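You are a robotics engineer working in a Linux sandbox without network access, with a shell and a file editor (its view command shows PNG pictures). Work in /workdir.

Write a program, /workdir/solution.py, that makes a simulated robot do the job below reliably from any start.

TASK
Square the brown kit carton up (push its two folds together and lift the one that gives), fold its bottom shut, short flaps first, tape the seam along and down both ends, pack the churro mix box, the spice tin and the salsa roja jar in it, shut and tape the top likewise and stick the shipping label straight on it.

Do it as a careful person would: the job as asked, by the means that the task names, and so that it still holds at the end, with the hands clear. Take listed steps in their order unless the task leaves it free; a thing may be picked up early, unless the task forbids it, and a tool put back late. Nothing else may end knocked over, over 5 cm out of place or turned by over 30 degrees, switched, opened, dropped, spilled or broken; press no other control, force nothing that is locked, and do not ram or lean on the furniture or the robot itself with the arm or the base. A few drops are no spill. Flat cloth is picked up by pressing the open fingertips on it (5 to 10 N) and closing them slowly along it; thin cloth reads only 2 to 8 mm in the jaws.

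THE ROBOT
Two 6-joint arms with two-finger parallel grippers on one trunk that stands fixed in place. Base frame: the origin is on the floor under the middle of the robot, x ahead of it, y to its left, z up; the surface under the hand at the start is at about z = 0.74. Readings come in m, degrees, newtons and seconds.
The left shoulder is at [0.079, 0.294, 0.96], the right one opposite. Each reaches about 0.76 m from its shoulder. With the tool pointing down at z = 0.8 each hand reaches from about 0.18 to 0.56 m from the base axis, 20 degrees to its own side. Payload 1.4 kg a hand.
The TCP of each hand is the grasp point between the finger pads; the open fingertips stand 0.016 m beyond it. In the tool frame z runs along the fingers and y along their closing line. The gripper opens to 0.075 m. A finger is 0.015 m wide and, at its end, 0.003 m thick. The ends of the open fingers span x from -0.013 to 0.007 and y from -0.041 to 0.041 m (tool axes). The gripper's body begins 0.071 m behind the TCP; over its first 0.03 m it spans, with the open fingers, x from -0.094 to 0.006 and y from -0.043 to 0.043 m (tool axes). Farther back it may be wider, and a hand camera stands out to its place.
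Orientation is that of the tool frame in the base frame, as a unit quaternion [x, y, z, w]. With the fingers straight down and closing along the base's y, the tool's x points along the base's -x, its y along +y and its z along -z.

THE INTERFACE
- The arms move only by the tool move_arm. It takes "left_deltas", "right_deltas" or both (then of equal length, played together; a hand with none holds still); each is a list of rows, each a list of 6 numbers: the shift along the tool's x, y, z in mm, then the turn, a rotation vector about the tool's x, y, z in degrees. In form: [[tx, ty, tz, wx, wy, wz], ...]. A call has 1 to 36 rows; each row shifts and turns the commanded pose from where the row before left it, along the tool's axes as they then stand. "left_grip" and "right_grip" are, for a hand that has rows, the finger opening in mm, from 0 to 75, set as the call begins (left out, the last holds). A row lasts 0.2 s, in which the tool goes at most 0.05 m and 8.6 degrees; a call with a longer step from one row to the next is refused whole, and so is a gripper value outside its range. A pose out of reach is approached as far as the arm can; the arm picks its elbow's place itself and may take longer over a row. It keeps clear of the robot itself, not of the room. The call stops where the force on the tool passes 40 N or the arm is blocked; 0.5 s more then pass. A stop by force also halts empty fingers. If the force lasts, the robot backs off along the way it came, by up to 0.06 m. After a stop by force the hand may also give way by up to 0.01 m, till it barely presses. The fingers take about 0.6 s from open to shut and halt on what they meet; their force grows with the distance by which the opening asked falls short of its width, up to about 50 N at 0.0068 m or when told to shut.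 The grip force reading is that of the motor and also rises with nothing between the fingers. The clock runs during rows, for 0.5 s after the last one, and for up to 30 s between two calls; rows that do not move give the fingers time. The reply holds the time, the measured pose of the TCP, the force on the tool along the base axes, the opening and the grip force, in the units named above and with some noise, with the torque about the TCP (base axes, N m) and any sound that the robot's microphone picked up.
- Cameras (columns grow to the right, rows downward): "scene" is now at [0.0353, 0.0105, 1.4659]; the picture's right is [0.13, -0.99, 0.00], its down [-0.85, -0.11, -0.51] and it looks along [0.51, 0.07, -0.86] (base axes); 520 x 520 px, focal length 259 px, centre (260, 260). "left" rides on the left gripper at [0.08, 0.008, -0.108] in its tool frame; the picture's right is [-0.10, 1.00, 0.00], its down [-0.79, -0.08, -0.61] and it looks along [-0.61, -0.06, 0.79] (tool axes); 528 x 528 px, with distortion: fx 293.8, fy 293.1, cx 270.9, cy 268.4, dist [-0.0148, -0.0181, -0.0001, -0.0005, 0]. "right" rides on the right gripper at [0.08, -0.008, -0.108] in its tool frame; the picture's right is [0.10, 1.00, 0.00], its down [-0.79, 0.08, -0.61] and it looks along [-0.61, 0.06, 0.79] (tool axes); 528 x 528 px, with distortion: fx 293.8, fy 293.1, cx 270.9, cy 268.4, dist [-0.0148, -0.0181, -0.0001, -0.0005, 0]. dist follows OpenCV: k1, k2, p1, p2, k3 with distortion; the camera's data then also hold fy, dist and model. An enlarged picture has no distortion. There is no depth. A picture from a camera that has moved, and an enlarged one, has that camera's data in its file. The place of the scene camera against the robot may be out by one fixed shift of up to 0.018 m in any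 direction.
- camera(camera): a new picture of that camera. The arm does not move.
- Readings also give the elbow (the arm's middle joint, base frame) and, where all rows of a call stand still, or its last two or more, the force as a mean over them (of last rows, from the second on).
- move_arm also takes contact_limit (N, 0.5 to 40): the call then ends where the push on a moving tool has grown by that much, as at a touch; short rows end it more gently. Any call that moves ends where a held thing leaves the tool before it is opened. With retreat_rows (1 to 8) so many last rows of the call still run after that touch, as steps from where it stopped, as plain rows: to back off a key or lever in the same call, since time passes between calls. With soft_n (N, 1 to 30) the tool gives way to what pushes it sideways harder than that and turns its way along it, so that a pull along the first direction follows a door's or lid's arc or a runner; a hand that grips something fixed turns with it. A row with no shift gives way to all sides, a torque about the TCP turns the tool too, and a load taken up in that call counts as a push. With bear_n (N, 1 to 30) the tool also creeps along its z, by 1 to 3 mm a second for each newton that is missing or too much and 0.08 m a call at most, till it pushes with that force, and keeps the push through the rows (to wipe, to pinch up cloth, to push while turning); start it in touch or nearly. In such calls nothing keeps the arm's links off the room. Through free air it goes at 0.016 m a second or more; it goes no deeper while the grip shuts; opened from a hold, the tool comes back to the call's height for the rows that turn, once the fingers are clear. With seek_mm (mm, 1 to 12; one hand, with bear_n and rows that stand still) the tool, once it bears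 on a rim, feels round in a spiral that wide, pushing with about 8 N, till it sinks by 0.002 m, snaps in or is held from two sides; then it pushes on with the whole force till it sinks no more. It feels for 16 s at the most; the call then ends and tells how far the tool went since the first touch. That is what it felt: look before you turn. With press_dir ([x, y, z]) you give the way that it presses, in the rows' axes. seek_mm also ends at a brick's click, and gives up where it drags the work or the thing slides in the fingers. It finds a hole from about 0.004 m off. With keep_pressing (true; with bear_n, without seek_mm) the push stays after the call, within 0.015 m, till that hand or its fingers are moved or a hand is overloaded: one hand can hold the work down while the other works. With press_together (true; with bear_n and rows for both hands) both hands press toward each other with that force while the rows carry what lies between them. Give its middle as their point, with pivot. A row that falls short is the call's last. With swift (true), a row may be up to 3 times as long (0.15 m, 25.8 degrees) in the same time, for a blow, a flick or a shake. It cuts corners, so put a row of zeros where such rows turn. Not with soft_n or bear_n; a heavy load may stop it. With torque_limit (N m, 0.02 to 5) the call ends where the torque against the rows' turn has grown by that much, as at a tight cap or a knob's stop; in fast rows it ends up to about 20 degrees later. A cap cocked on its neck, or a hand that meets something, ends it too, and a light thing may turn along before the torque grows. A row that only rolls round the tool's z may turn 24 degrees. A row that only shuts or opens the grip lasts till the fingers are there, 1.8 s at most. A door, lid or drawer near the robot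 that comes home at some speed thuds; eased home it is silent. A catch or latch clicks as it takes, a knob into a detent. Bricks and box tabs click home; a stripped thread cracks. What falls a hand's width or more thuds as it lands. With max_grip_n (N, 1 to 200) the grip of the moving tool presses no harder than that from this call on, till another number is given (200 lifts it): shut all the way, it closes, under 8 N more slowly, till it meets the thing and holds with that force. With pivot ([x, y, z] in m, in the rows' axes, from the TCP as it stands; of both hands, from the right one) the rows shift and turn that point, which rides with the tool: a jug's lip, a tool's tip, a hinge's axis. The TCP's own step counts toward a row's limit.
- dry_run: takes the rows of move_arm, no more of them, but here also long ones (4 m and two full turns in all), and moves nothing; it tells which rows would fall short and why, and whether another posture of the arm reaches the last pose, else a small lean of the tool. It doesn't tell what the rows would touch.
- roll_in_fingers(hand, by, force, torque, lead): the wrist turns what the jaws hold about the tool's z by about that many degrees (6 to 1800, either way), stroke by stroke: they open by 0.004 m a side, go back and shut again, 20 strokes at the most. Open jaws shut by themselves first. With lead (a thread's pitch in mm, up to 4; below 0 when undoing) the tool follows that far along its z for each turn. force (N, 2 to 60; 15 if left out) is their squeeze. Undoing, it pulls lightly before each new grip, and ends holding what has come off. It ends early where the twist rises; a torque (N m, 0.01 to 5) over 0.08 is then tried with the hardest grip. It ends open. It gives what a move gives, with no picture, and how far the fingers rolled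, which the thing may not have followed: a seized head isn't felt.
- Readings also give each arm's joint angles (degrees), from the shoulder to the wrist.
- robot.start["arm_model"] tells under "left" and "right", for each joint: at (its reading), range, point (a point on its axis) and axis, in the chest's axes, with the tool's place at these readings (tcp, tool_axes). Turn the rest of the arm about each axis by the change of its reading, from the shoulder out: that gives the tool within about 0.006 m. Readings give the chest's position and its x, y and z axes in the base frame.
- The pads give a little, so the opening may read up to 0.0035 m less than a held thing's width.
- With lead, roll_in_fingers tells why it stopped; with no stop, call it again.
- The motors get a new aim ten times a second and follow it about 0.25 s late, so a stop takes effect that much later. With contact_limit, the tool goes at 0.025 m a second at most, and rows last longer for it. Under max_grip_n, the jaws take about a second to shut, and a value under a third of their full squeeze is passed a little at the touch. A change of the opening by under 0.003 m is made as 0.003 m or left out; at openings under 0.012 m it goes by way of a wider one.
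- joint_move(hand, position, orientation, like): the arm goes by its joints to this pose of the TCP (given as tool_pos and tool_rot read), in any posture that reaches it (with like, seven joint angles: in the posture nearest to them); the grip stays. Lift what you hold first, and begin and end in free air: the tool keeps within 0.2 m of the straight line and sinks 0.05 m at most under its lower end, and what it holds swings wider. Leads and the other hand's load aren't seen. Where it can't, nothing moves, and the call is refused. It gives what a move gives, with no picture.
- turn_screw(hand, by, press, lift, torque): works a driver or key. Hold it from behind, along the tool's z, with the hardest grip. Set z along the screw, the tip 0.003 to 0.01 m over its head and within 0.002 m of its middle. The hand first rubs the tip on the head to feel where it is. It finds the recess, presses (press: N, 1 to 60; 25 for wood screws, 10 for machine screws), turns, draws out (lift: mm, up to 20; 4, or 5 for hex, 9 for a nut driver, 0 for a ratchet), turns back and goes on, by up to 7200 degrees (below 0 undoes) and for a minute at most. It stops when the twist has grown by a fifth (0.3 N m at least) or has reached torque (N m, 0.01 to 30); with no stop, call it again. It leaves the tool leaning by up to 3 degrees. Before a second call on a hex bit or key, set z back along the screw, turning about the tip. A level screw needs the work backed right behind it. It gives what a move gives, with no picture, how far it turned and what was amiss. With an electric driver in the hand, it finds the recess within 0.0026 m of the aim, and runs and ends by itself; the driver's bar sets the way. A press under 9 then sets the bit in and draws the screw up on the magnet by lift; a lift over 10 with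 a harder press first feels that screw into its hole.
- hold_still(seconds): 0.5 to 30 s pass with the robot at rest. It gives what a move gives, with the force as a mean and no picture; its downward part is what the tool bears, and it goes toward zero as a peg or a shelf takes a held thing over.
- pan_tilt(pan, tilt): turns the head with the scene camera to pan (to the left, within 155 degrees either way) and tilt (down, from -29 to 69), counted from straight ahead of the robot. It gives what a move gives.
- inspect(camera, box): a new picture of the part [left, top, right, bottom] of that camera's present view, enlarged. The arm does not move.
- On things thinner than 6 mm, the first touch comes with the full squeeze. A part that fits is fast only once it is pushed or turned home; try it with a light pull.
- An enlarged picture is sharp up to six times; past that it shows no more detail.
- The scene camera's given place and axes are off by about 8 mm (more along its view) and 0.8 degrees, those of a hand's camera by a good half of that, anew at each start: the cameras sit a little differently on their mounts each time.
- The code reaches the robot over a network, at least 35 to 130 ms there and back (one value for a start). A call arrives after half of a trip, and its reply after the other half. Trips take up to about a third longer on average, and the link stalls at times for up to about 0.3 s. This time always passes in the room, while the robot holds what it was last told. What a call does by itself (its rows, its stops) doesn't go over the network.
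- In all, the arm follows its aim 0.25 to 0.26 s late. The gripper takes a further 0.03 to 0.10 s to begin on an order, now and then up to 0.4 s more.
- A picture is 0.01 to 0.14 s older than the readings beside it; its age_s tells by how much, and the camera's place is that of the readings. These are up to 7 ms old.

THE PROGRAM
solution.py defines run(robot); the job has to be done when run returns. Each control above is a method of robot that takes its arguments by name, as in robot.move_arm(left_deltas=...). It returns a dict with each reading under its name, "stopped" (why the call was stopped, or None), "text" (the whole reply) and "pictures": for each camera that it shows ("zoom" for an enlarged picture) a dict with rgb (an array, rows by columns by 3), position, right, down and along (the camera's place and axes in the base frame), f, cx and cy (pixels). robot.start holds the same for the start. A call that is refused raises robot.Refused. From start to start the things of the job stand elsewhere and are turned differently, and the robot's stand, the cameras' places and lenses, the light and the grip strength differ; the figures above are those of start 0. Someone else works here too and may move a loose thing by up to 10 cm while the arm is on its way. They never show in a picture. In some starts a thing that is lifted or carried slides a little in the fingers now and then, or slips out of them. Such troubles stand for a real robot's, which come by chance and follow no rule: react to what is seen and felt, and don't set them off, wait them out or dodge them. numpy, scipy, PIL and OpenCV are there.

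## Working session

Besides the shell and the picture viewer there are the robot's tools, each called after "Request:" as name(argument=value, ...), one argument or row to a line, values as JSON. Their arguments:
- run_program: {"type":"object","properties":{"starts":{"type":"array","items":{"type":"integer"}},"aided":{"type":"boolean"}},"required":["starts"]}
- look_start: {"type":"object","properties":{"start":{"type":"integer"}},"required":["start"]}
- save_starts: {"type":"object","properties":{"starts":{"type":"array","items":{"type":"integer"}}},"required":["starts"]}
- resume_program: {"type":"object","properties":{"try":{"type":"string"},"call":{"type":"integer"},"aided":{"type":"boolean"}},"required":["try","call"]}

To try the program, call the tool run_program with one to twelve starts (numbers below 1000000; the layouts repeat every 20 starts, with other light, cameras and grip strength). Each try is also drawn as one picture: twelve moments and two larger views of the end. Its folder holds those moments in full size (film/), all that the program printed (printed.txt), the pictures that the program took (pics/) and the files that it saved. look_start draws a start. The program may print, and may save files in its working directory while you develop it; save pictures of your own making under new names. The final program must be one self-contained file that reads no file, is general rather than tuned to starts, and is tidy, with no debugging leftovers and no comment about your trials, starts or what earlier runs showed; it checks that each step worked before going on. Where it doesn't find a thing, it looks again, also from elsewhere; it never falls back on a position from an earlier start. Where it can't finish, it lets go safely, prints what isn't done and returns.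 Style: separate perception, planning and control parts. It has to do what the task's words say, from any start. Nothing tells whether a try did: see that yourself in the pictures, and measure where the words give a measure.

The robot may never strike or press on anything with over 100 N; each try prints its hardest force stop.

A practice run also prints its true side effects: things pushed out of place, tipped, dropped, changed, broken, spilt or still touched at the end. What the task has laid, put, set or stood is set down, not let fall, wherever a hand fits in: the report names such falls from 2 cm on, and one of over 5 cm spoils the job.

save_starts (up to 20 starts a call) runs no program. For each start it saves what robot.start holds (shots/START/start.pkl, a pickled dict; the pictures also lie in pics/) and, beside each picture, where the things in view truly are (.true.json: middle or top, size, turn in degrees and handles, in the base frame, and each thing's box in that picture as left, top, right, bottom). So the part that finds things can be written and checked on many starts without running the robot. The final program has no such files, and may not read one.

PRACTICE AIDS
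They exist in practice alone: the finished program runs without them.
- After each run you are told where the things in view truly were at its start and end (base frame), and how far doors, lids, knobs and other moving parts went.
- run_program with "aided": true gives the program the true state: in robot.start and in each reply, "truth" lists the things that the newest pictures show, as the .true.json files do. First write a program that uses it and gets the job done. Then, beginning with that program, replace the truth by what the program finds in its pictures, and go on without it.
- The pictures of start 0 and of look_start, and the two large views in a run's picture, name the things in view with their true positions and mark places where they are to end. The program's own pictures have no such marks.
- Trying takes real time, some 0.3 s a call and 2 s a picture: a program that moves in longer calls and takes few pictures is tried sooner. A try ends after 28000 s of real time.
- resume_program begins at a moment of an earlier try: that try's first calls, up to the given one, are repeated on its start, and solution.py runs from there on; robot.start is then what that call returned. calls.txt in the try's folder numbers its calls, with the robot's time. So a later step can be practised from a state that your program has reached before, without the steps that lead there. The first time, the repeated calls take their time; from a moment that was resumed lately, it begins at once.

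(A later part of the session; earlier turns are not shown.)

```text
start 63: the program ran to its end; ended at 892 s after 566 calls; force stops 0; side effects: none; picture: runs/070_start63/film.png
truly, at the start (base frame, m): brown kit carton middle [0.384, -0.143, 0.742], turned -61.0 degrees; churro mix box middle [0.39, 0.071, 0.759], turned -128.0 degrees; brown kit carton inside top [0.345, -0.165, 0.818], turned -61.0 degrees; spice tin middle [0.27, 0.038, 0.756], turned 11.0 degrees; salsa roja jar middle [0.428, 0.231, 0.76], turned -170.0 degrees; shipping label middle [0.536, 0.081, 0.815], turned -70.0 degrees; brown kit carton left bottom flap middle [0.293, -0.153, 0.748], turned to 0.0 degrees (shut 90.0, open 0.0); brown kit carton left wall middle [0.367, -0.112, 0.748], turned to 2.0 degrees (shut 90.0, open 0.0); brown kit carton front bottom flap middle [0.307, -0.186, 0.742], turned to 0.0 degrees (shut 90.0, open 0.0); brown kit carton left top flap middle [0.442, -0.071, 0.748], turned to 0.0 degrees (shut 90.0, open 0.0); brown kit carton front top flap middle [0.462, -0.1, 0.742], turned to 0.0 degrees (shut 90.0, open 0.0); label feeder middle [0.56, 0.09, 0.777], turned -70.0 degrees; brown kit carton back bottom flap middle [0.379, -0.317, 0.751], turned to 0.0 degrees (shut 90.0, open 0.0); brown kit carton back wall middle [0.457, -0.274, 0.751], turned to 178.0 degrees (shut 90.0, open 0.0); brown kit carton back top flap middle [0.535, -0.231, 0.751], turned to 0.0 degrees (shut 90.0, open 0.0)
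truly, at the end (base frame, m): brown kit carton middle [0.527, -0.163, 0.792], turned -73.0 degrees; shipping label middle [0.418, -0.193, 0.845], turned -162.0 degrees; folded teal t-shirt middle [0.426, 0.638, 0.791], turned -90.0 degrees; folded teal t-shirt middle [0.428, 0.645, 0.771], turned -89.0 degrees; folded teal t-shirt middle [0.416, 0.639, 0.75], turned -91.0 degrees; red tape gun middle [0.466, -0.607, 0.769], turned -14.0 degrees; brown kit carton right top flap middle [0.475, -0.26, 0.839], turned to 90.0 degrees (shut 90.0, open 0.0); brown kit carton back top flap middle [0.419, -0.203, 0.843], turned to 90.3 degrees (shut 90.0, open 0.0); brown kit carton back wall middle [0.382, -0.214, 0.792], turned to 92.5 degrees (shut 90.0, open 0.0); brown kit carton right wall middle [0.487, -0.296, 0.792], turned to 87.5 degrees (shut 90.0, open 0.0)
truly, parts that move: brown kit carton left bottom flap turns from 90 (shut) to 0 (open) degrees: 0 at the start, -0.7 to 153.9 on the way, 89.7 at the end; brown kit carton left wall turns from 90 (shut) to 0 (open) degrees: 2 at the start, 2 to 135 on the way, 87.5 at the end; brown kit carton front bottom flap turns from 90 (shut) to 0 (open) degrees: 0 at the start, -1.4 to 90.4 on the way, 90 at the end; brown kit carton left top flap turns from 90 (shut) to 0 (open) degrees: 0 at the start, -0.5 to 146.1 on the way, 90 at the end; brown kit carton front top flap turns from 90 (shut) to 0 (open) degrees: 0 at the start, -10.3 to 90.3 on the way, 90.3 at the end; brown kit carton back bottom flap turns from 90 (shut) to 0 (open) degrees: 0 at the start, -10.7 to 90.4 on the way, 90 at the end; brown kit carton back wall turns from 90 (shut) to 0 (open) degrees: 178 at the start, 45 to 178 on the way, 92.5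 at the end; brown kit carton back top flap turns from 90 (shut) to 0 (open) degrees: 0 at the start, -0.6 to 90.3 on the way, 90.3 at the end
At 156 s, squaring the carton: the flat carton does not come to its place. Trying again.
At 236 s, shutting and taping its bottom: the carton is not where it was. Trying again.

start 65: the program ran to its end; ended at 492 s after 301 calls; force stops 0; side effects: tk carton front bottom is still touched; picture: runs/070_start65/film.png
truly, at the start (base frame, m): brown kit carton middle [0.519, -0.215, 0.742], turned -65.0 degrees; churro mix box middle [0.548, 0.012, 0.759], turned -87.0 degrees; brown kit carton inside top [0.479, -0.234, 0.818], turned -65.0 degrees; spice tin middle [0.464, 0.018, 0.756], turned 96.0 degrees; salsa roja jar middle [0.495, 0.112, 0.76], turned -11.0 degrees; shipping label middle [0.707, 0.005, 0.815], turned -63.0 degrees; brown kit carton left bottom flap middle [0.427, -0.22, 0.748], turned to 0.0 degrees (shut 90.0, open 0.0); brown kit carton front bottom flap middle [0.439, -0.253, 0.742], turned to 0.0 degrees (shut 90.0, open 0.0); brown kit carton left wall middle [0.504, -0.184, 0.748], turned to 2.0 degrees (shut 90.0, open 0.0); brown kit carton back bottom flap middle [0.503, -0.389, 0.751], turned to 0.0 degrees (shut 90.0, open 0.0); brown kit carton back wall middle [0.583, -0.351, 0.751], turned to 178.0 degrees (shut 90.0, open 0.0); brown kit carton left top flap middle [0.581, -0.147, 0.748], turned to 0.0 degrees (shut 90.0, open 0.0); brown kit carton front top flap middle [0.599, -0.177, 0.742], turned to 0.0 degrees (shut 90.0, open 0.0); brown kit carton back top flap middle [0.663, -0.313, 0.751], turned to 0.0 degrees (shut 90.0, open 0.0)
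truly, at the end (base frame, m): brown kit carton middle [0.198, -0.05, 0.788], turned -90.0 degrees; churro mix box middle [0.532, 0.182, 0.759], turned 6.0 degrees; brown kit carton inside top [0.245, -0.05, 0.863], turned -90.0 degrees; spice tin middle [0.412, 0.252, 0.756], turned 90.0 degrees; salsa roja jar middle [0.499, 0.271, 0.76], turned 73.0 degrees; shipping label middle [0.707, 0.005, 0.815], turned -63.0 degrees; brown kit carton right bottom flap middle [0.229, -0.151, 0.896], turned to 26.2 degrees (shut 90.0, open 0.0); brown kit carton right wall middle [0.266, -0.168, 0.824], turned to 85.3 degrees (shut 90.0, open 0.0); folded teal t-shirt middle [0.576, 0.588, 0.791], turned -90.0 degrees; folded teal t-shirt middle [0.578, 0.595, 0.771], turned -89.0 degrees; folded teal t-shirt middle [0.566, 0.589, 0.75], turned -91.0 degrees
truly, parts that move: brown kit carton left bottom flap turns from 90 (shut) to 0 (open) degrees: 0 at the start, 0 to 57.7 on the way, 26.1 at the end; brown kit carton front bottom flap turns from 90 (shut) to 0 (open) degrees: 0 at the start, -8.4 to 1.2 on the way, -0.6 at the end; brown kit carton left wall turns from 90 (shut) to 0 (open) degrees: 2 at the start, 2 to 135 on the way, 87 at the end; brown kit carton back bottom flap turns from 90 (shut) to 0 (open) degrees: 0 at the start, -10.5 to 2.2 on the way, -1.3 at the end; brown kit carton back wall turns from 90 (shut) to 0 (open) degrees: 178 at the start, 45 to 178 on the way, 93 at the end; brown kit carton left top flap turns from 90 (shut) to 0 (open) degrees: 0 at the start, 0 to 7.9 on the way, 0.7 at the end; brown kit carton front top flap turns from 90 (shut) to 0 (open) degrees: 0 at the start, -0.5 to 1.3 on the way, -0.5 at the end; brown kit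 carton back top flap turns from 90 (shut) to 0 (open) degrees: 0 at the start, -4.1 to 0.6 on the way, -0.6 at the end
At 250 s, shutting and taping its bottom: the carton went askew under a short flap. Trying again.
At 313 s, shutting and taping its bottom: the jaws missed a flap. Trying again.
At 341 s, shutting and taping its bottom: the jaws missed a flap. Trying again.
At 370 s, shutting and taping its bottom: the jaws missed a flap. Trying again.
At 398 s, shutting and taping its bottom: the jaws missed a flap. Trying again.
At 427 s, shutting and taping its bottom: the jaws missed a flap. Trying again.
Stopped because the jaws missed a flap. Not done: shutting and taping its bottom; turning it over; packing the churro mix box; packing the spice tin; packing the salsa roja jar; shutting and taping its top; sticking the label on; putting the tape gun back

start 67: the program ran to its end; ended at 805 s after 500 calls; force stops 0; side effects: none; picture: runs/070_start67/film.png
truly, at the start (base frame, m): brown kit carton middle [0.433, -0.083, 0.742], turned -72.0 degrees; churro mix box middle [0.374, 0.121, 0.759], turned -42.0 degrees; brown kit carton inside top [0.391, -0.097, 0.818], turned -72.0 degrees; spice tin middle [0.496, 0.271, 0.756], turned 59.0 degrees; salsa roja jar middle [0.507, 0.118, 0.76], turned -73.0 degrees; shipping label middle [0.626, 0.145, 0.815], turned -116.0 degrees; brown kit carton left bottom flap middle [0.342, -0.076, 0.748], turned to 0.0 degrees (shut 90.0, open 0.0); brown kit carton front bottom flap middle [0.349, -0.111, 0.742], turned to 0.0 degrees (shut 90.0, open 0.0); brown kit carton left wall middle [0.423, -0.05, 0.748], turned to 2.0 degrees (shut 90.0, open 0.0); brown kit carton back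 bottom flap middle [0.395, -0.253, 0.751], turned to 0.0 degrees (shut 90.0, open 0.0); brown kit carton back wall middle [0.48, -0.226, 0.751], turned to 178.0 degrees (shut 90.0, open 0.0); brown kit carton left top flap middle [0.503, -0.023, 0.748], turned to 0.0 degrees (shut 90.0, open 0.0); brown kit carton front top flap middle [0.518, -0.056, 0.742], turned to 0.0 degrees (shut 90.0, open 0.0); brown kit carton back top flap middle [0.564, -0.198, 0.751], turned to 0.0 degrees (shut 90.0, open 0.0); label feeder middle [0.649, 0.134, 0.777], turned -116.0 degrees; red tape gun middle [0.491, -0.447, 0.769], turned 21.0 degrees
truly, at the end (base frame, m): brown kit carton middle [0.519, -0.131, 0.792], turned -86.0 degrees; shipping label middle [0.406, -0.144, 0.845], turned -175.0 degrees; red tape gun middle [0.494, -0.452, 0.769], turned 23.0 degrees; brown kit carton right wall middle [0.449, -0.251, 0.792], turned to 87.6 degrees (shut 90.0, open 0.0); brown kit carton right top flap middle [0.445, -0.213, 0.839], turned to 90.0 degrees (shut 90.0, open 0.0); folded teal t-shirt middle [0.466, 0.739, 0.75], turned -91.0 degrees
truly, parts that move: brown kit carton left bottom flap turns from 90 (shut) to 0 (open) degrees: 0 at the start, -1.1 to 151.3 on the way, 89.7 at the end; brown kit carton front bottom flap turns from 90 (shut) to 0 (open) degrees: 0 at the start, -1.3 to 90.4 on the way, 90 at the end; brown kit carton left wall turns from 90 (shut) to 0 (open) degrees: 2 at the start, 2 to 135 on the way, 87.6 at the end; brown kit carton back bottom flap turns from 90 (shut) to 0 (open) degrees: 0 at the start, -10.6 to 90.4 on the way, 90 at the end; brown kit carton back wall turns from 90 (shut) to 0 (open) degrees: 178 at the start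, 45 to 178 on the way, 92.4 at the end; brown kit carton left top flap turns from 90 (shut) to 0 (open) degrees: 0 at the start, -0.9 to 154.6 on the way, 93.1 at the end; brown kit carton front top flap turns from 90 (shut) to 0 (open) degrees: 0 at the start, -11 to 90.4 on the way, 90.3 at the end; brown kit carton back top flap turns from 90 (shut) to 0 (open) degrees: 0 at the start, -1.6 to 90.4 on the way, 90.3 at the end

start 68: the program ran to its end; ended at 567 s after 333 calls; force stops 0; side effects: none; picture: runs/070_start68/film.png
truly, at the start (base frame, m): churro mix box middle [0.463, -0.071, 0.759], turned 16.0 degrees; brown kit carton inside top [0.47, -0.25, 0.818], turned -91.0 degrees; spice tin middle [0.481, 0.07, 0.756], turned -80.0 degrees; salsa roja jar middle [0.322, -0.052, 0.76], turned 94.0 degrees; shipping label middle [0.595, -0.052, 0.815], turned -89.0 degrees; folded teal t-shirt middle [0.476, 0.538, 0.791], turned -90.0 degrees; folded teal t-shirt middle [0.478, 0.545, 0.771], turned -89.0 degrees; folded teal t-shirt middle [0.466, 0.539, 0.75], turned -91.0 degrees; brown kit carton left bottom flap middle [0.43, -0.215, 0.748], turned to 0.0 degrees (shut 90.0, open 0.0); brown kit carton front bottom flap middle [0.426, -0.25, 0.742], turned to 0.0 degrees (shut 90.0, open 0.0); brown kit carton back bottom flap middle [0.424, -0.4, 0.751], turned to 0.0 degrees (shut 90.0, open 0.0); brown kit carton left wall middle [0.515, -0.215, 0.748], turned to 2.0 degrees (shut 90.0, open 0.0); brown kit carton back wall middle [0.513, -0.4, 0.751], turned to 178.0 degrees (shut 90.0, open 0.0); brown kit carton left top flap middle [0.6, -0.216, 0.748], turned to 0.0 degrees (shut 90.0, open 0.0); brown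 kit carton front top flap middle [0.603, -0.251, 0.742], turned to 0.0 degrees (shut 90.0, open 0.0); brown kit carton back top flap middle [0.602, -0.401, 0.751], turned to 0.0 degrees (shut 90.0, open 0.0)
truly, at the end (base frame, m): brown kit carton middle [0.483, -0.037, 0.792], turned -90.0 degrees; churro mix box middle [0.586, 0.197, 0.759], turned -1.0 degrees; spice tin middle [0.487, 0.179, 0.756], turned -89.0 degrees; salsa roja jar middle [0.322, 0.199, 0.76], turned -168.0 degrees; shipping label middle [0.595, -0.052, 0.815], turned -89.0 degrees; folded teal t-shirt middle [0.476, 0.538, 0.791], turned -90.0 degrees; folded teal t-shirt middle [0.478, 0.545, 0.771], turned -89.0 degrees; folded teal t-shirt middle [0.466, 0.539, 0.75], turned -91.0 degrees; red tape gun middle [0.471, -0.612, 0.769], turned 1.0 degrees; brown kit carton right top flap middle [0.407, -0.151, 0.877], turned to -0.0 degrees (shut 90.0, open 0.0)
truly, parts that move: brown kit carton left bottom flap turns from 90 (shut) to 0 (open) degrees: 0 at the start, -1.1 to 154.2 on the way, 92.1 at the end; brown kit carton front bottom flap turns from 90 (shut) to 0 (open) degrees: 0 at the start, -2.3 to 90.4 on the way, 90.4 at the end; brown kit carton back bottom flap turns from 90 (shut) to 0 (open) degrees: 0 at the start, -10.7 to 90.6 on the way, 90.5 at the end; brown kit carton left wall turns from 90 (shut) to 0 (open) degrees: 2 at the start, 2 to 135 on the way, 88.1 at the end; brown kit carton back wall turns from 90 (shut) to 0 (open) degrees: 178 at the start, 45 to 178 on the way, 91.9 at the end; brown kit carton left top flap turns from 90 (shut) to 0 (open) degrees: 0 at the start, 0 to 11.6 on the way, 1.1 at the end; brown kit carton front top flap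 turns from 90 (shut) to 0 (open) degrees: 0 at the start, -9.4 to 11.9 on the way, 1.4 at the end; brown kit carton back top flap turns from 90 (shut) to 0 (open) degrees: 0 at the start, -6.9 to 9.7 on the way, -0.9 at the end
At 102 s, squaring the carton: stopped in row 7 (left hand): the held thing left the tool; the commanded pose is now the measured one. Trying again.
At 529 s, packing the churro mix box: no way to carry the churro mix box. Trying again.
At 530 s, packing the churro mix box: no way to carry the churro mix box. Trying again.
At 533 s, packing the churro mix box: no way to carry the churro mix box. Trying again.
At 536 s, packing the churro mix box: no way to carry the churro mix box. Trying again.
At 538 s, packing the churro mix box: no way to carry the churro mix box. Trying again.
At 540 s, packing the churro mix box: no way to carry the churro mix box. Trying again.
Stopped because no way to carry the churro mix box. Not done: packing the churro mix box; packing the spice tin; packing the salsa roja jar; shutting and taping its top; sticking the label on; putting the tape gun back

start 71: the program ran to its end; ended at 409 s after 276 calls; force stops 14, the hardest at 40 N; side effects: none; picture: runs/070_start71/film.png
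truly, at the start (base frame, m): brown kit carton middle [0.517, -0.198, 0.742], turned -106.0 degrees; churro mix box middle [0.493, 0.223, 0.759], turned -29.0 degrees; brown kit carton inside top [0.474, -0.186, 0.818], turned -106.0 degrees; spice tin middle [0.515, 0.047, 0.756], turned -58.0 degrees; salsa roja jar middle [0.389, -0.048, 0.76], turned -86.0 degrees; shipping label middle [0.648, 0.03, 0.815], turned -74.0 degrees; brown kit carton front bottom flap middle [0.432, -0.174, 0.742], turned to 0.0 degrees (shut 90.0, open 0.0); brown kit carton left bottom flap middle [0.445, -0.141, 0.748], turned to 0.0 degrees (shut 90.0, open 0.0); brown kit carton back bottom flap middle [0.391, -0.318, 0.751], turned to 0.0 degrees (shut 90.0, open 0.0); brown kit carton left wall middle [0.527, -0.164, 0.748], turned to 2.0 degrees (shut 90.0, open 0.0); brown kit carton back wall middle [0.477, -0.342, 0.751], turned to 178.0 degrees (shut 90.0, open 0.0); folded teal t-shirt middle [0.526, 0.588, 0.791], turned -90.0 degrees; brown kit carton left top flap middle [0.608, -0.186, 0.748], turned to 0.0 degrees (shut 90.0, open 0.0); brown kit carton front top flap middle [0.603, -0.221, 0.742], turned to 0.0 degrees (shut 90.0, open 0.0); folded teal t-shirt middle [0.528, 0.595, 0.771], turned -89.0 degrees; brown kit carton back top flap middle [0.563, -0.366, 0.751], turned to 0.0 degrees (shut 90.0, open 0.0)
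truly, at the end (base frame, m): brown kit carton middle [0.38, -0.145, 0.866], turned -88.0 degrees; churro mix box middle [0.493, 0.223, 0.759], turned -29.0 degrees; spice tin middle [0.618, 0.241, 0.756], turned -59.0 degrees; salsa roja jar middle [0.363, 0.256, 0.76], turned 7.0 degrees; shipping label middle [0.648, 0.031, 0.815], turned -74.0 degrees; brown kit carton right bottom flap middle [0.462, -0.219, 0.909], turned to 97.0 degrees (shut 90.0, open 0.0); folded teal t-shirt middle [0.526, 0.588, 0.791], turned -90.0 degrees; folded teal t-shirt middle [0.528, 0.595, 0.771], turned -89.0 degrees; brown kit carton front bottom flap middle [0.411, -0.143, 0.94], turned to 53.3 degrees (shut 90.0, open 0.0); brown kit carton right top flap middle [0.462, -0.256, 0.782], turned to 0.0 degrees (shut 90.0, open 0.0); folded teal t-shirt middle [0.516, 0.589, 0.75], turned -91.0 degrees; red tape gun middle [0.571, -0.574, 0.769], turned 4.0 degrees
truly, parts that move: brown kit carton front bottom flap turns from 90 (shut) to 0 (open) degrees: 0 at the start, -1.7 to 90.4 on the way, 53.3 at the end; brown kit carton left bottom flap turns from 90 (shut) to 0 (open) degrees: 0 at the start, -1.7 to 149.6 on the way, 90.5 at the end; brown kit carton back bottom flap turns from 90 (shut) to 0 (open) degrees: 0 at the start, -10.8 to 90.5 on the way, 53.4 at the end; brown kit carton left wall turns from 90 (shut) to 0 (open) degrees: 2 at the start, 2 to 135 on the way, 87.4 at the end; brown kit carton back wall turns from 90 (shut) to 0 (open) degrees: 178 at the start, 45 to 178 on the way, 92.6 at the end; brown kit carton left top flap turns from 90 (shut) to 0 (open) degrees: 0 at the start, 0 to 5.1 on the way, 1.1 at the end; brown kit carton front top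 flap turns from 90 (shut) to 0 (open) degrees: 0 at the start, 0 to 10.1 on the way, 0.7 at the end; brown kit carton back top flap turns from 90 (shut) to 0 (open) degrees: 0 at the start, -2 to 6.4 on the way, 1.9 at the end
e. Trying again.
At 340 s, shutting and taping its bottom: stopped (right hand): the force on the tool passed its limit at 40 N (the readings are from after the stop); the commanded pose is now the measured one. Trying again.
At 343 s, shutting and taping its bottom: stopped in row 1 (right hand): the force on the tool passed its limit at 40 N (the readings are from after the stop); the commanded pose is now the measured one. Trying again.
At 346 s, shutting and taping its bottom: stopped in row 1 (right hand): the force on the tool passed its limit at 40 N (the readings are from after the stop); the commanded pose is now the measured one. Trying again.
Stopped because stopped (right hand): the force on the tool passed its limit at 40 N (the readings are from after the stop); the commanded pose is now the measured one. Not done: shutting and taping its bottom; turning it over; packing the churro mix box; packing the spice tin; packing the salsa roja jar; shutting and taping its top; sticking the label on; putting the tape gun back
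At 352 s, letting go: stopped in row 1 (right hand): the force on the tool passed its limit at 40 N (the readings are from after the stop); the commanded pose is now the measured one. Trying again.
At 354 s, letting go: stopped in row 1 (right hand): the force on the tool passed its limit at 40 N (the readings are from after the stop); the commanded pose is now the measured one. Trying again.
At 358 s, letting go: stopped in row 1 (right hand): the force on the tool passed its limit at 40 N (the readings are from after the stop); the commanded pose is now the measured one. Trying again.
At 360 s, letting go: stopped in row 2 (right hand): the force on the tool passed its limit at 40 N (the readings are from after the stop); the commanded pose is now the measured one. Trying again.
At 363 s, letting go: stopped in row 1 (right hand): the force on the tool passed its limit at 40 N (the readings are from after the stop); the commanded pose is now the measured one. Trying again.
At 365 s, letting go: stopped (right hand): the force on the tool passed its limit at 40 N (the readings are from after the stop); the commanded pose is now the measured one. Trying again.
Could not finish letting go: stopped in row 2 (right hand): the force on the tool passed its limit at 40 N (the readings are from after the stop); the commanded pose is now the measured one.
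At 377 s, putting the tape gun back: the right hand does not arrive. Trying again.

start 74: the program ran to its end; ended at 870 s after 548 calls; force stops 0; side effects: none; picture: runs/070_start74/film.png
truly, at the start (base frame, m): churro mix box middle [0.503, 0.04, 0.759], turned -87.0 degrees; brown kit carton inside top [0.449, -0.204, 0.818], turned -102.0 degrees; spice tin middle [0.406, -0.012, 0.756], turned 44.0 degrees; salsa roja jar middle [0.563, 0.156, 0.76], turned 148.0 degrees; shipping label middle [0.645, 0.026, 0.815], turned -86.0 degrees; brown kit carton back bottom flap middle [0.374, -0.341, 0.751], turned to 0.0 degrees (shut 90.0, open 0.0); brown kit carton back wall middle [0.461, -0.36, 0.751], turned to 178.0 degrees (shut 90.0, open 0.0); brown kit carton front bottom flap middle [0.406, -0.195, 0.742], turned to 0.0 degrees (shut 90.0, open 0.0); brown kit carton left bottom flap middle [0.417, -0.161, 0.748], turned to 0.0 degrees (shut 90.0, open 0.0); brown kit carton left wall middle [0.5, -0.179, 0.748], turned to 2.0 degrees (shut 90.0, open 0.0); folded teal t-shirt middle [0.526, 0.638, 0.791], turned -90.0 degrees; brown kit carton back top flap middle [0.548, -0.379, 0.751], turned to 0.0 degrees (shut 90.0, open 0.0); folded teal t-shirt middle [0.528, 0.645, 0.771], turned -89.0 degrees; folded teal t-shirt middle [0.516, 0.639, 0.75], turned -91.0 degrees; brown kit carton front top flap middle [0.58, -0.233, 0.742], turned to 0.0 degrees (shut 90.0, open 0.0); brown kit carton left top flap middle [0.583, -0.197, 0.748], turned to 0.0 degrees (shut 90.0, open 0.0)
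truly, at the end (base frame, m): brown kit carton middle [0.524, -0.176, 0.792], turned -79.0 degrees; shipping label middle [0.415, -0.2, 0.845], turned -170.0 degrees; folded teal t-shirt middle [0.526, 0.638, 0.791], turned -90.0 degrees; brown kit carton right top flap middle [0.463, -0.266, 0.839], turned to 90.1 degrees (shut 90.0, open 0.0); folded teal t-shirt middle [0.528, 0.645, 0.771], turned -89.0 degrees; brown kit carton right wall middle [0.471, -0.303, 0.792], turned to 88.1 degrees (shut 90.0, open 0.0); folded teal t-shirt middle [0.516, 0.639, 0.75], turned -91.0 degrees; brown kit carton back top flap middle [0.412, -0.203, 0.843], turned to 90.3 degrees (shut 90.0, open 0.0); brown kit carton back wall middle [0.375, -0.211, 0.792], turned to 91.9 degrees (shut 90.0, open 0.0); red tape gun middle [0.521, -0.639, 0.769], turned -8.0 degrees
truly, parts that move: brown kit carton back bottom flap turns from 90 (shut) to 0 (open) degrees: 0 at the start, -10.6 to 90.5 on the way, 90 at the end; brown kit carton back wall turns from 90 (shut) to 0 (open) degrees: 178 at the start, 45 to 178 on the way, 91.9 at the end; brown kit carton front bottom flap turns from 90 (shut) to 0 (open) degrees: 0 at the start, -0.6 to 90.4 on the way, 90 at the end; brown kit carton left bottom flap turns from 90 (shut) to 0 (open) degrees: 0 at the start, -0.3 to 153.7 on the way, 89.7 at the end; brown kit carton left wall turns from 90 (shut) to 0 (open) degrees: 2 at the start, 2 to 135 on the way, 88.1 at the end; brown kit carton back top flap turns from 90 (shut) to 0 (open) degrees: 0 at the start, -5.7 to 90.4 on the way, 90.3 at the end; brown kit carton front top flap turns from 90 (shut) to 0 (open) degrees: 0 at the start, -11 to 90.4 on the way, 90.3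 at the end; brown kit carton left top flap turns from 90 (shut) to 0 (open) degrees: 0 at the start, -0.3 to 154.6 on the way, 93.1 at the end
At 285 s, shutting and taping its bottom: the fingers have slipped off a long flap. Trying again.

start 76: the program ran to its end; ended at 906 s after 582 calls; force stops 0; side effects: none; picture: runs/070_start76/film.png
truly, at the start (base frame, m): brown kit carton middle [0.528, -0.083, 0.742], turned -94.0 degrees; churro mix box middle [0.439, 0.095, 0.759], turned 136.0 degrees; brown kit carton inside top [0.483, -0.08, 0.818], turned -94.0 degrees; spice tin middle [0.568, 0.252, 0.756], turned -12.0 degrees; salsa roja jar middle [0.424, 0.303, 0.76], turned 141.0 degrees; shipping label middle [0.665, 0.175, 0.815], turned -90.0 degrees; brown kit carton front bottom flap middle [0.439, -0.077, 0.742], turned to 0.0 degrees (shut 90.0, open 0.0); brown kit carton left bottom flap middle [0.445, -0.042, 0.748], turned to 0.0 degrees (shut 90.0, open 0.0); brown kit carton back bottom flap middle [0.429, -0.227, 0.751], turned to 0.0 degrees (shut 90.0, open 0.0); brown kit carton left wall middle [0.53, -0.048, 0.748], turned to 2.0 degrees (shut 90.0, open 0.0); brown kit carton back wall middle [0.518, -0.232, 0.751], turned to 178.0 degrees (shut 90.0, open 0.0); brown kit carton left top flap middle [0.615, -0.053, 0.748], turned to 0.0 degrees (shut 90.0, open 0.0); brown kit carton front top flap middle [0.616, -0.089, 0.742], turned to 0.0 degrees (shut 90.0, open 0.0); brown kit carton back top flap middle [0.606, -0.238, 0.751], turned to 0.0 degrees (shut 90.0, open 0.0)
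truly, at the end (base frame, m): brown kit carton middle [0.528, -0.142, 0.792], turned -88.0 degrees; shipping label middle [0.421, -0.14, 0.845], turned -178.0 degrees; brown kit carton right wall middle [0.454, -0.256, 0.792], turned to 90.4 degrees (shut 90.0, open 0.0); brown kit carton right top flap middle [0.454, -0.217, 0.839], turned to 90.0 degrees (shut 90.0, open 0.0)
truly, parts that move: brown kit carton front bottom flap turns from 90 (shut) to 0 (open) degrees: 0 at the start, -1.3 to 90.4 on the way, 90 at the end; brown kit carton left bottom flap turns from 90 (shut) to 0 (open) degrees: 0 at the start, -0.6 to 148 on the way, 89.7 at the end; brown kit carton back bottom flap turns from 90 (shut) to 0 (open) degrees: 0 at the start, -10.8 to 90.4 on the way, 90 at the end; brown kit carton left wall turns from 90 (shut) to 0 (open) degrees: 2 at the start, 2 to 135 on the way, 90.4 at the end; brown kit carton back wall turns from 90 (shut) to 0 (open) degrees: 178 at the start, 45 to 178 on the way, 89.6 at the end; brown kit carton left top flap turns from 90 (shut) to 0 (open) degrees: 0 at the start, -1.5 to 134.3 on the way, 90 at the end; brown kit carton front top flap turns from 90 (shut) to 0 (open) degrees: 0 at the start, -10.2 to 90.3 on the way, 90.2 at the end; brown kit carton back top flap turns from 90 (shut) to 0 (open) degrees: 0 at the start, -1.8 to 90.3 on the way, 90.3 at the end
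At 109 s, squaring the carton: the carton does not stay square. Trying again.
At 276 s, shutting and taping its bottom: the fingers have slipped off a long flap. Trying again.
At 617 s, shutting and taping its top: the short flaps do not give. Trying again.
At 671 s, shutting and taping its top: the fingers have slipped off a long flap. Trying again.

start 77: the program ran to its end; ended at 866 s after 519 calls; force stops 0; side effects: none; picture: runs/070_start77/film.png
truly, at the start (base frame, m): brown kit carton middle [0.5, -0.03, 0.742], turned -90.0 degrees; churro mix box middle [0.505, 0.356, 0.759], turned 114.0 degrees; brown kit carton inside top [0.455, -0.03, 0.818], turned -90.0 degrees; spice tin middle [0.481, 0.23, 0.756], turned 21.0 degrees; salsa roja jar middle [0.365, 0.351, 0.76], turned 12.0 degrees; shipping label middle [0.615, 0.225, 0.815], turned -90.0 degrees; brown kit carton front bottom flap middle [0.411, -0.03, 0.742], turned to 0.0 degrees (shut 90.0, open 0.0); brown kit carton left bottom flap middle [0.415, 0.005, 0.748], turned to 0.0 degrees (shut 90.0, open 0.0); brown kit carton back bottom flap middle [0.411, -0.18, 0.751], turned to 0.0 degrees (shut 90.0, open 0.0); brown kit carton left wall middle [0.5, 0.005, 0.748], turned to 2.0 degrees (shut 90.0, open 0.0); brown kit carton back wall middle [0.5, -0.18, 0.751], turned to 178.0 degrees (shut 90.0, open 0.0); label feeder middle [0.641, 0.225, 0.777], turned -90.0 degrees; brown kit carton left top flap middle [0.585, 0.005, 0.748], turned to 0.0 degrees (shut 90.0, open 0.0); brown kit carton front top flap middle [0.589, -0.03, 0.742], turned to 0.0 degrees (shut 90.0, open 0.0); brown kit carton back top flap middle [0.589, -0.18, 0.751], turned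 to 0.0 degrees (shut 90.0, open 0.0)
truly, at the end (base frame, m): brown kit carton middle [0.523, -0.13, 0.792], turned -87.0 degrees; shipping label middle [0.412, -0.135, 0.845], turned -178.0 degrees; red tape gun middle [0.523, -0.445, 0.769], turned 10.0 degrees; brown kit carton right wall middle [0.451, -0.244, 0.792], turned to 90.4 degrees (shut 90.0, open 0.0); brown kit carton right top flap middle [0.45, -0.206, 0.839], turned to 90.0 degrees (shut 90.0, open 0.0)
truly, parts that move: brown kit carton front bottom flap turns from 90 (shut) to 0 (open) degrees: 0 at the start, -1.5 to 90.4 on the way, 90 at the end; brown kit carton left bottom flap turns from 90 (shut) to 0 (open) degrees: 0 at the start, -1 to 151 on the way, 89.7 at the end; brown kit carton back bottom flap turns from 90 (shut) to 0 (open) degrees: 0 at the start, -11.3 to 90.4 on the way, 90 at the end; brown kit carton left wall turns from 90 (shut) to 0 (open) degrees: 2 at the start, 2 to 135 on the way, 90.4 at the end; brown kit carton back wall turns from 90 (shut) to 0 (open) degrees: 178 at the start, 45 to 178 on the way, 89.6 at the end; brown kit carton left top flap turns from 90 (shut) to 0 (open) degrees: 0 at the start, -1.5 to 134.4 on the way, 90 at the end; brown kit carton front top flap turns from 90 (shut) to 0 (open) degrees: 0 at the start, -11 to 90.3 on the way, 90.2 at the end; brown kit carton back top flap turns from 90 (shut) to 0 (open) degrees: 0 at the start, -1.7 to 90.3 on the way, 90.3 at the end
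At 625 s, shutting and taping its top: the fingers have slipped off a long flap. Trying again.

start 78: the program ran to its end; ended at 1023 s after 640 calls; force stops 2, the hardest at 40 N; side effects: none; picture: runs/070_start78/film.png
truly, at the start (base frame, m): brown kit carton middle [0.513, -0.236, 0.742], turned -89.0 degrees; churro mix box middle [0.471, 0.006, 0.759], turned -125.0 degrees; brown kit carton inside top [0.469, -0.237, 0.818], turned -89.0 degrees; spice tin middle [0.329, -0.042, 0.756], turned -69.0 degrees; salsa roja jar middle [0.477, 0.128, 0.76], turned 176.0 degrees; shipping label middle [0.619, 0.025, 0.815], turned -70.0 degrees; brown kit carton left bottom flap middle [0.427, -0.203, 0.748], turned to 0.0 degrees (shut 90.0, open 0.0); brown kit carton front bottom flap middle [0.424, -0.238, 0.742], turned to 0.0 degrees (shut 90.0, open 0.0); brown kit carton left wall middle [0.512, -0.201, 0.748], turned to 2.0 degrees (shut 90.0, open 0.0); brown kit carton back bottom flap middle [0.428, -0.388, 0.751], turned to 0.0 degrees (shut 90.0, open 0.0); brown kit carton back wall middle [0.517, -0.386, 0.751], turned to 178.0 degrees (shut 90.0, open 0.0); brown kit carton left top flap middle [0.597, -0.199, 0.748], turned to 0.0 degrees (shut 90.0, open 0.0); brown kit carton front top flap middle [0.602, -0.234, 0.742], turned to 0.0 degrees (shut 90.0, open 0.0); label feeder middle [0.644, 0.033, 0.777], turned -70.0 degrees; brown kit carton back top flap middle [0.605, -0.384, 0.751], turned to 0.0 degrees (shut 90.0, open 0.0)
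truly, at the end (base frame, m): brown kit carton middle [0.461, -0.224, 0.792], turned -87.0 degrees; shipping label middle [0.342, -0.237, 0.845], turned -177.0 degrees; brown kit carton right top flap middle [0.388, -0.304, 0.839], turned to 89.9 degrees (shut 90.0, open 0.0); brown kit carton right wall middle [0.39, -0.342, 0.792], turned to 88.4 degrees (shut 90.0, open 0.0); brown kit carton back top flap middle [0.346, -0.234, 0.843], turned to 90.2 degrees (shut 90.0, open 0.0); folded teal t-shirt middle [0.476, 0.588, 0.791], turned -90.0 degrees; brown kit carton back wall middle [0.308, -0.236, 0.792], turned to 91.6 degrees (shut 90.0, open 0.0); folded teal t-shirt middle [0.478, 0.595, 0.771], turned -89.0 degrees; folded teal t-shirt middle [0.466, 0.589, 0.75], turned -91.0 degrees; brown kit carton front top flap middle [0.423, -0.226, 0.843], turned to 90.2 degrees (shut 90.0, open 0.0); red tape gun middle [0.475, -0.663, 0.769], turned 24.0 degrees; brown kit carton left top flap middle [0.382, -0.156, 0.839], turned to 89.9 degrees (shut 90.0, open 0.0)
truly, parts that move: brown kit carton left bottom flap turns from 90 (shut) to 0 (open) degrees: 0 at the start, -0.6 to 147.4 on the way, 89.7 at the end; brown kit carton front bottom flap turns from 90 (shut) to 0 (open) degrees: 0 at the start, -0.8 to 90.5 on the way, 90 at the end; brown kit carton left wall turns from 90 (shut) to 0 (open) degrees: 2 at the start, 2 to 135 on the way, 88.4 at the end; brown kit carton back bottom flap turns from 90 (shut) to 0 (open) degrees: 0 at the start, -11.6 to 90.6 on the way, 90 at the end; brown kit carton back wall turns from 90 (shut) to 0 (open) degrees: 178 at the start, 45 to 178 on the way, 91.6 at the end; brown kit carton left top flap turns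 from 90 (shut) to 0 (open) degrees: 0 at the start, 0 to 149.1 on the way, 89.9 at the end; brown kit carton front top flap turns from 90 (shut) to 0 (open) degrees: 0 at the start, -10 to 90.3 on the way, 90.2 at the end; brown kit carton back top flap turns from 90 (shut) to 0 (open) degrees: 0 at the start, -4 to 90.3 on the way, 90.2 at the end
At 85 s, squaring the carton: stopped in row 3 (right hand): the force on the tool passed its limit at 40 N (the readings are from after the stop); the commanded pose is now the measured one. Trying again.
At 151 s, squaring the carton: stopped in row 6 (right hand): the force on the tool passed its limit at 40 N (the readings are from after the stop); the commanded pose is now the measured one. Trying again.
At 266 s, shutting and taping its bottom: the carton is not where it was. Trying again.
At 277 s, shutting and taping its bottom: the jaws missed a flap. Trying again.
```

```bash
cd /workdir; ls runs/070_start60 runs/070_start60/pics | head -60; head -30 runs/070_start60/calls.txt | cut -c1-220; cat runs/070_start71/printed.txt | cut -c1-200 | head -12
```

```text
runs/070_start60:
calls.txt
film
film.png
pics
printed.txt
solution.py

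runs/070_start60/pics:
000_left.json
000_left.png
000_right.json
000_right.png
000_scene.json
000_scene.png
002_scene.json
002_scene.png
004_zoom.json
004_zoom.png
005_zoom.json
005_zoom.png
006_zoom.json
006_zoom.png
015_scene.json
015_scene.png
017_zoom.json
017_zoom.png
018_zoom.json
018_zoom.png
019_zoom.json
019_zoom.png
028_scene.json
028_scene.png
030_zoom.json
030_zoom.png
031_zoom.json
031_zoom.png
032_zoom.json
032_zoom.png
041_scene.json
041_scene.png
043_zoom.json
043_zoom.png
044_zoom.json
044_zoom.png
045_zoom.json
045_zoom.png
054_scene.json
054_scene.png
056_zoom.json
056_zoom.png
057_zoom.json
057_zoom.png
058_zoom.json
058_zoom.png
067_scene.json
067_scene.png
069_zoom.json
069_zoom.png
070_zoom.json
1 1.4 s pan_tilt
2 1.4 s camera
3 3.6 s move_arm
4 3.7 s inspect
5 3.9 s inspect
6 4.0 s inspect
7 14.6 s move_arm
8 15.4 s joint_move
9 16.8 s move_arm
10 20.3 s move_arm
11 21.4 s pan_tilt
12 21.4 s camera
13 22.5 s move_arm
14 22.5 s inspect
15 22.6 s inspect
16 22.8 s inspect
17 32.7 s move_arm
18 33.5 s joint_move
19 34.6 s move_arm
20 38.1 s move_arm
21 39.3 s pan_tilt
22 39.4 s camera
23 40.4 s move_arm
24 40.5 s inspect
25 40.6 s inspect
26 40.7 s inspect
27 51.4 s move_arm
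28 52.2 s joint_move
29 53.3 s move_arm
30 56.9 s move_arm
At 325 s, shutting and taping its bottom: stopped in row 3 (right hand): the force on the tool passed its limit at 40 N (the readings are from after the stop); the commanded pose is now the measured o
At 334 s, shutting and taping its bottom: stopped in row 1 (right hand): the force on the tool passed its limit at 40 N (the readings are from after the stop); the commanded pose is now the measured o
At 337 s, shutting and taping its bottom: stopped (right hand): the force on the tool passed its limit at 40 N (the readings are from after the stop); the commanded pose is now the measured one. Tryin
At 340 s, shutting and taping its bottom: stopped (right hand): the force on the tool passed its limit at 40 N (the readings are from after the stop); the commanded pose is now the measured one. Tryin
At 343 s, shutting and taping its bottom: stopped in row 1 (right hand): the force on the tool passed its limit at 40 N (the readings are from after the stop); the commanded pose is now the measured o
At 346 s, shutting and taping its bottom: stopped in row 1 (right hand): the force on the tool passed its limit at 40 N (the readings are from after the stop); the commanded pose is now the measured o
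Stopped because stopped (right hand): the force on the tool passed its limit at 40 N (the readings are from after the stop); the commanded pose is now the measured one. Not done: shutting and taping i
At 352 s, letting go: stopped in row 1 (right hand): the force on the tool passed its limit at 40 N (the readings are from after the stop); the commanded pose is now the measured one. Trying again.
At 354 s, letting go: stopped in row 1 (right hand): the force on the tool passed its limit at 40 N (the readings are from after the stop); the commanded pose is now the measured one. Trying again.
At 358 s, letting go: stopped in row 1 (right hand): the force on the tool passed its limit at 40 N (the readings are from after the stop); the commanded pose is now the measured one. Trying again.
At 360 s, letting go: stopped in row 2 (right hand): the force on the tool passed its limit at 40 N (the readings are from after the stop); the commanded pose is now the measured one. Trying again.
At 363 s, letting go: stopped in row 1 (right hand): the force on the tool passed its limit at 40 N (the readings are from after the stop); the commanded pose is now the measured one. Trying again.
```

View /workdir/runs/070_start60/film.png

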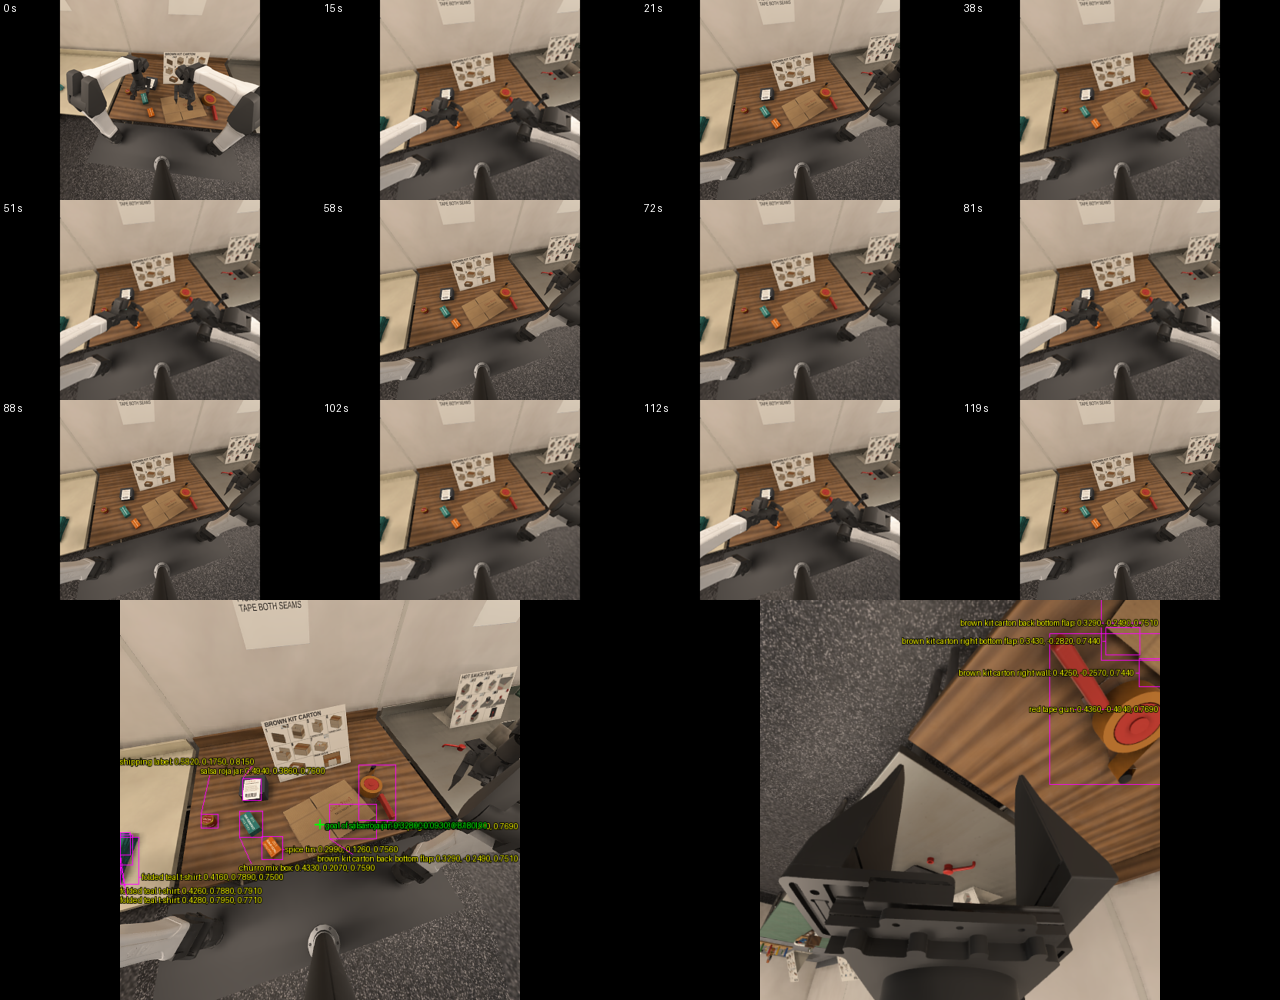

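View /workdir/runs/070_start71/film.png

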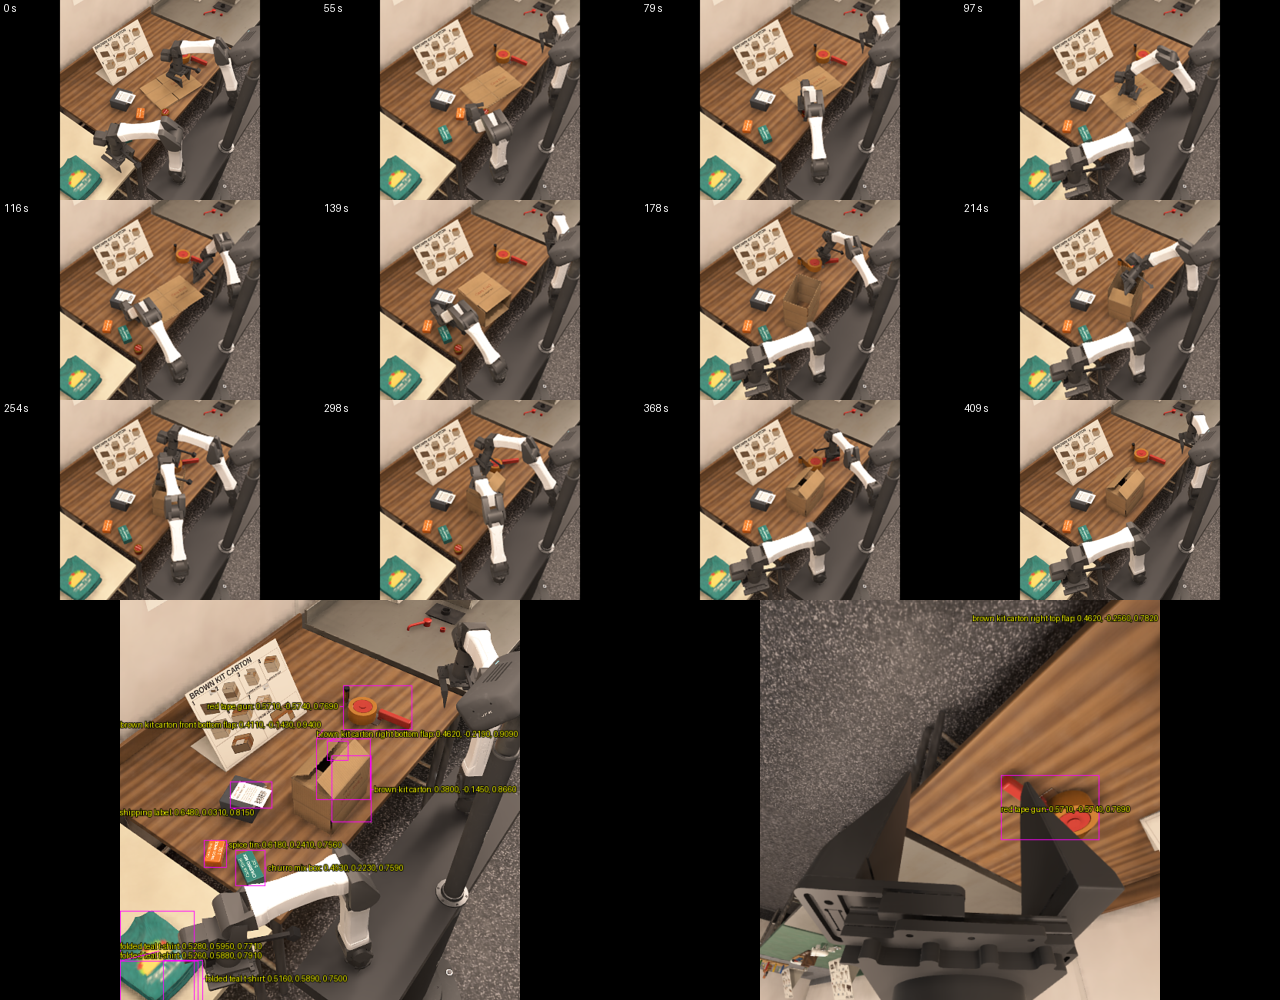

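```bash
cd /workdir; sed -n 175,235p runs/070_start71/calls.txt | tr '\n' ';'; ls runs/070_start71/pics/*.png | xargs -n1 basename | tr '\n' ' '; ls runs/070_start71/film; cat runs/070_start71/pics/002_scene.json | tr -d ' \n' | cut -c1-600
```

```text
175 302.6 s move_arm;176 303.8 s move_arm;177 305.4 s move_arm;178 305.4 s inspect;179 307.7 s move_arm;180 307.7 s inspect;181 309.3 s move_arm;182 310.9 s move_arm;183 311.9 s hold_still;184 312.0 s camera;185 313.4 s move_arm;186 314.4 s hold_still;187 314.5 s camera;188 318.5 s move_arm;189 319.3 s joint_move;190 320.3 s hold_still;191 320.4 s camera;192 322.0 s move_arm;193 323.3 s move_arm;194 324.8 s move_arm;195 325.7 s move_arm;196 326.9 s move_arm;197 327.9 s move_arm;198 329.1 s move_arm;199 330.3 s move_arm;200 331.1 s move_arm;201 332.9 s joint_move;202 332.9 s camera;203 334.1 s move_arm;204 335.1 s move_arm;205 335.2 s camera;206 336.4 s move_arm;207 337.0 s joint_move;208 337.8 s move_arm;209 337.8 s camera;210 338.9 s move_arm;211 340.0 s joint_move;212 340.9 s move_arm;213 341.0 s camera;214 343.0 s move_arm;215 343.9 s move_arm;216 344.0 s camera;217 345.9 s move_arm;218 346.9 s move_arm;219 346.9 s camera;220 348.2 s move_arm;221 349.1 s joint_move;222 350.1 s move_arm;223 350.1 s camera;224 351.6 s move_arm;225 352.5 s move_arm;226 352.6 s camera;227 354.0 s move_arm;228 355.1 s move_arm;229 356.2 s move_arm;230 356.3 s camera;231 357.6 s move_arm;232 358.6 s move_arm;233 358.7 s camera;234 360.4 s move_arm;235 361.4 s move_arm;000_left.png 000_right.png 000_scene.png 002_zoom.png 003_zoom.png 004_zoom.png 007_left.png 008_right.png 010_left.png 011_right.png 013_left.png 014_right.png 017_left.png 018_right.png 020_left.png 021_right.png 026_left.png 037_left.png 041_left.png 052_left.png 056_zoom.png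 060_zoom.png 063_zoom.png 067_zoom.png 070_zoom.png 081_zoom.png 087_zoom.png 094_zoom.png 100_right.png 107_right.png 114_right.png 118_zoom.png 125_zoom.png 129_zoom.png 137_zoom.png 139_zoom.png 147_zoom.png 150_zoom.png 162_zoom.png 166_zoom.png 173_zoom.png 176_zoom.png 207_zoom.png 209_zoom.png 213_right.png 217_right.png 221_right.png 233_right.png 236_right.png 240_right.png 244_right.png 247_right.png 250_right.png 255_right.png 258_right.png 262_right.png 265_right.png 268_right.png 271_right.png 275_right.png 283_zoom.png 284_zoom.png 285_zoom.png 286_zoom.png 290_right.png 294_right.png 307_right.png 00_0s.png
01_55s.png
02_79s.png
03_97s.png
04_116s.png
05_139s.png
06_178s.png
07_214s.png
08_254s.png
09_298s.png
10_368s.png
11_409s.pngcat: runs/070_start71/pics/002_scene.json: No such file or directory
```

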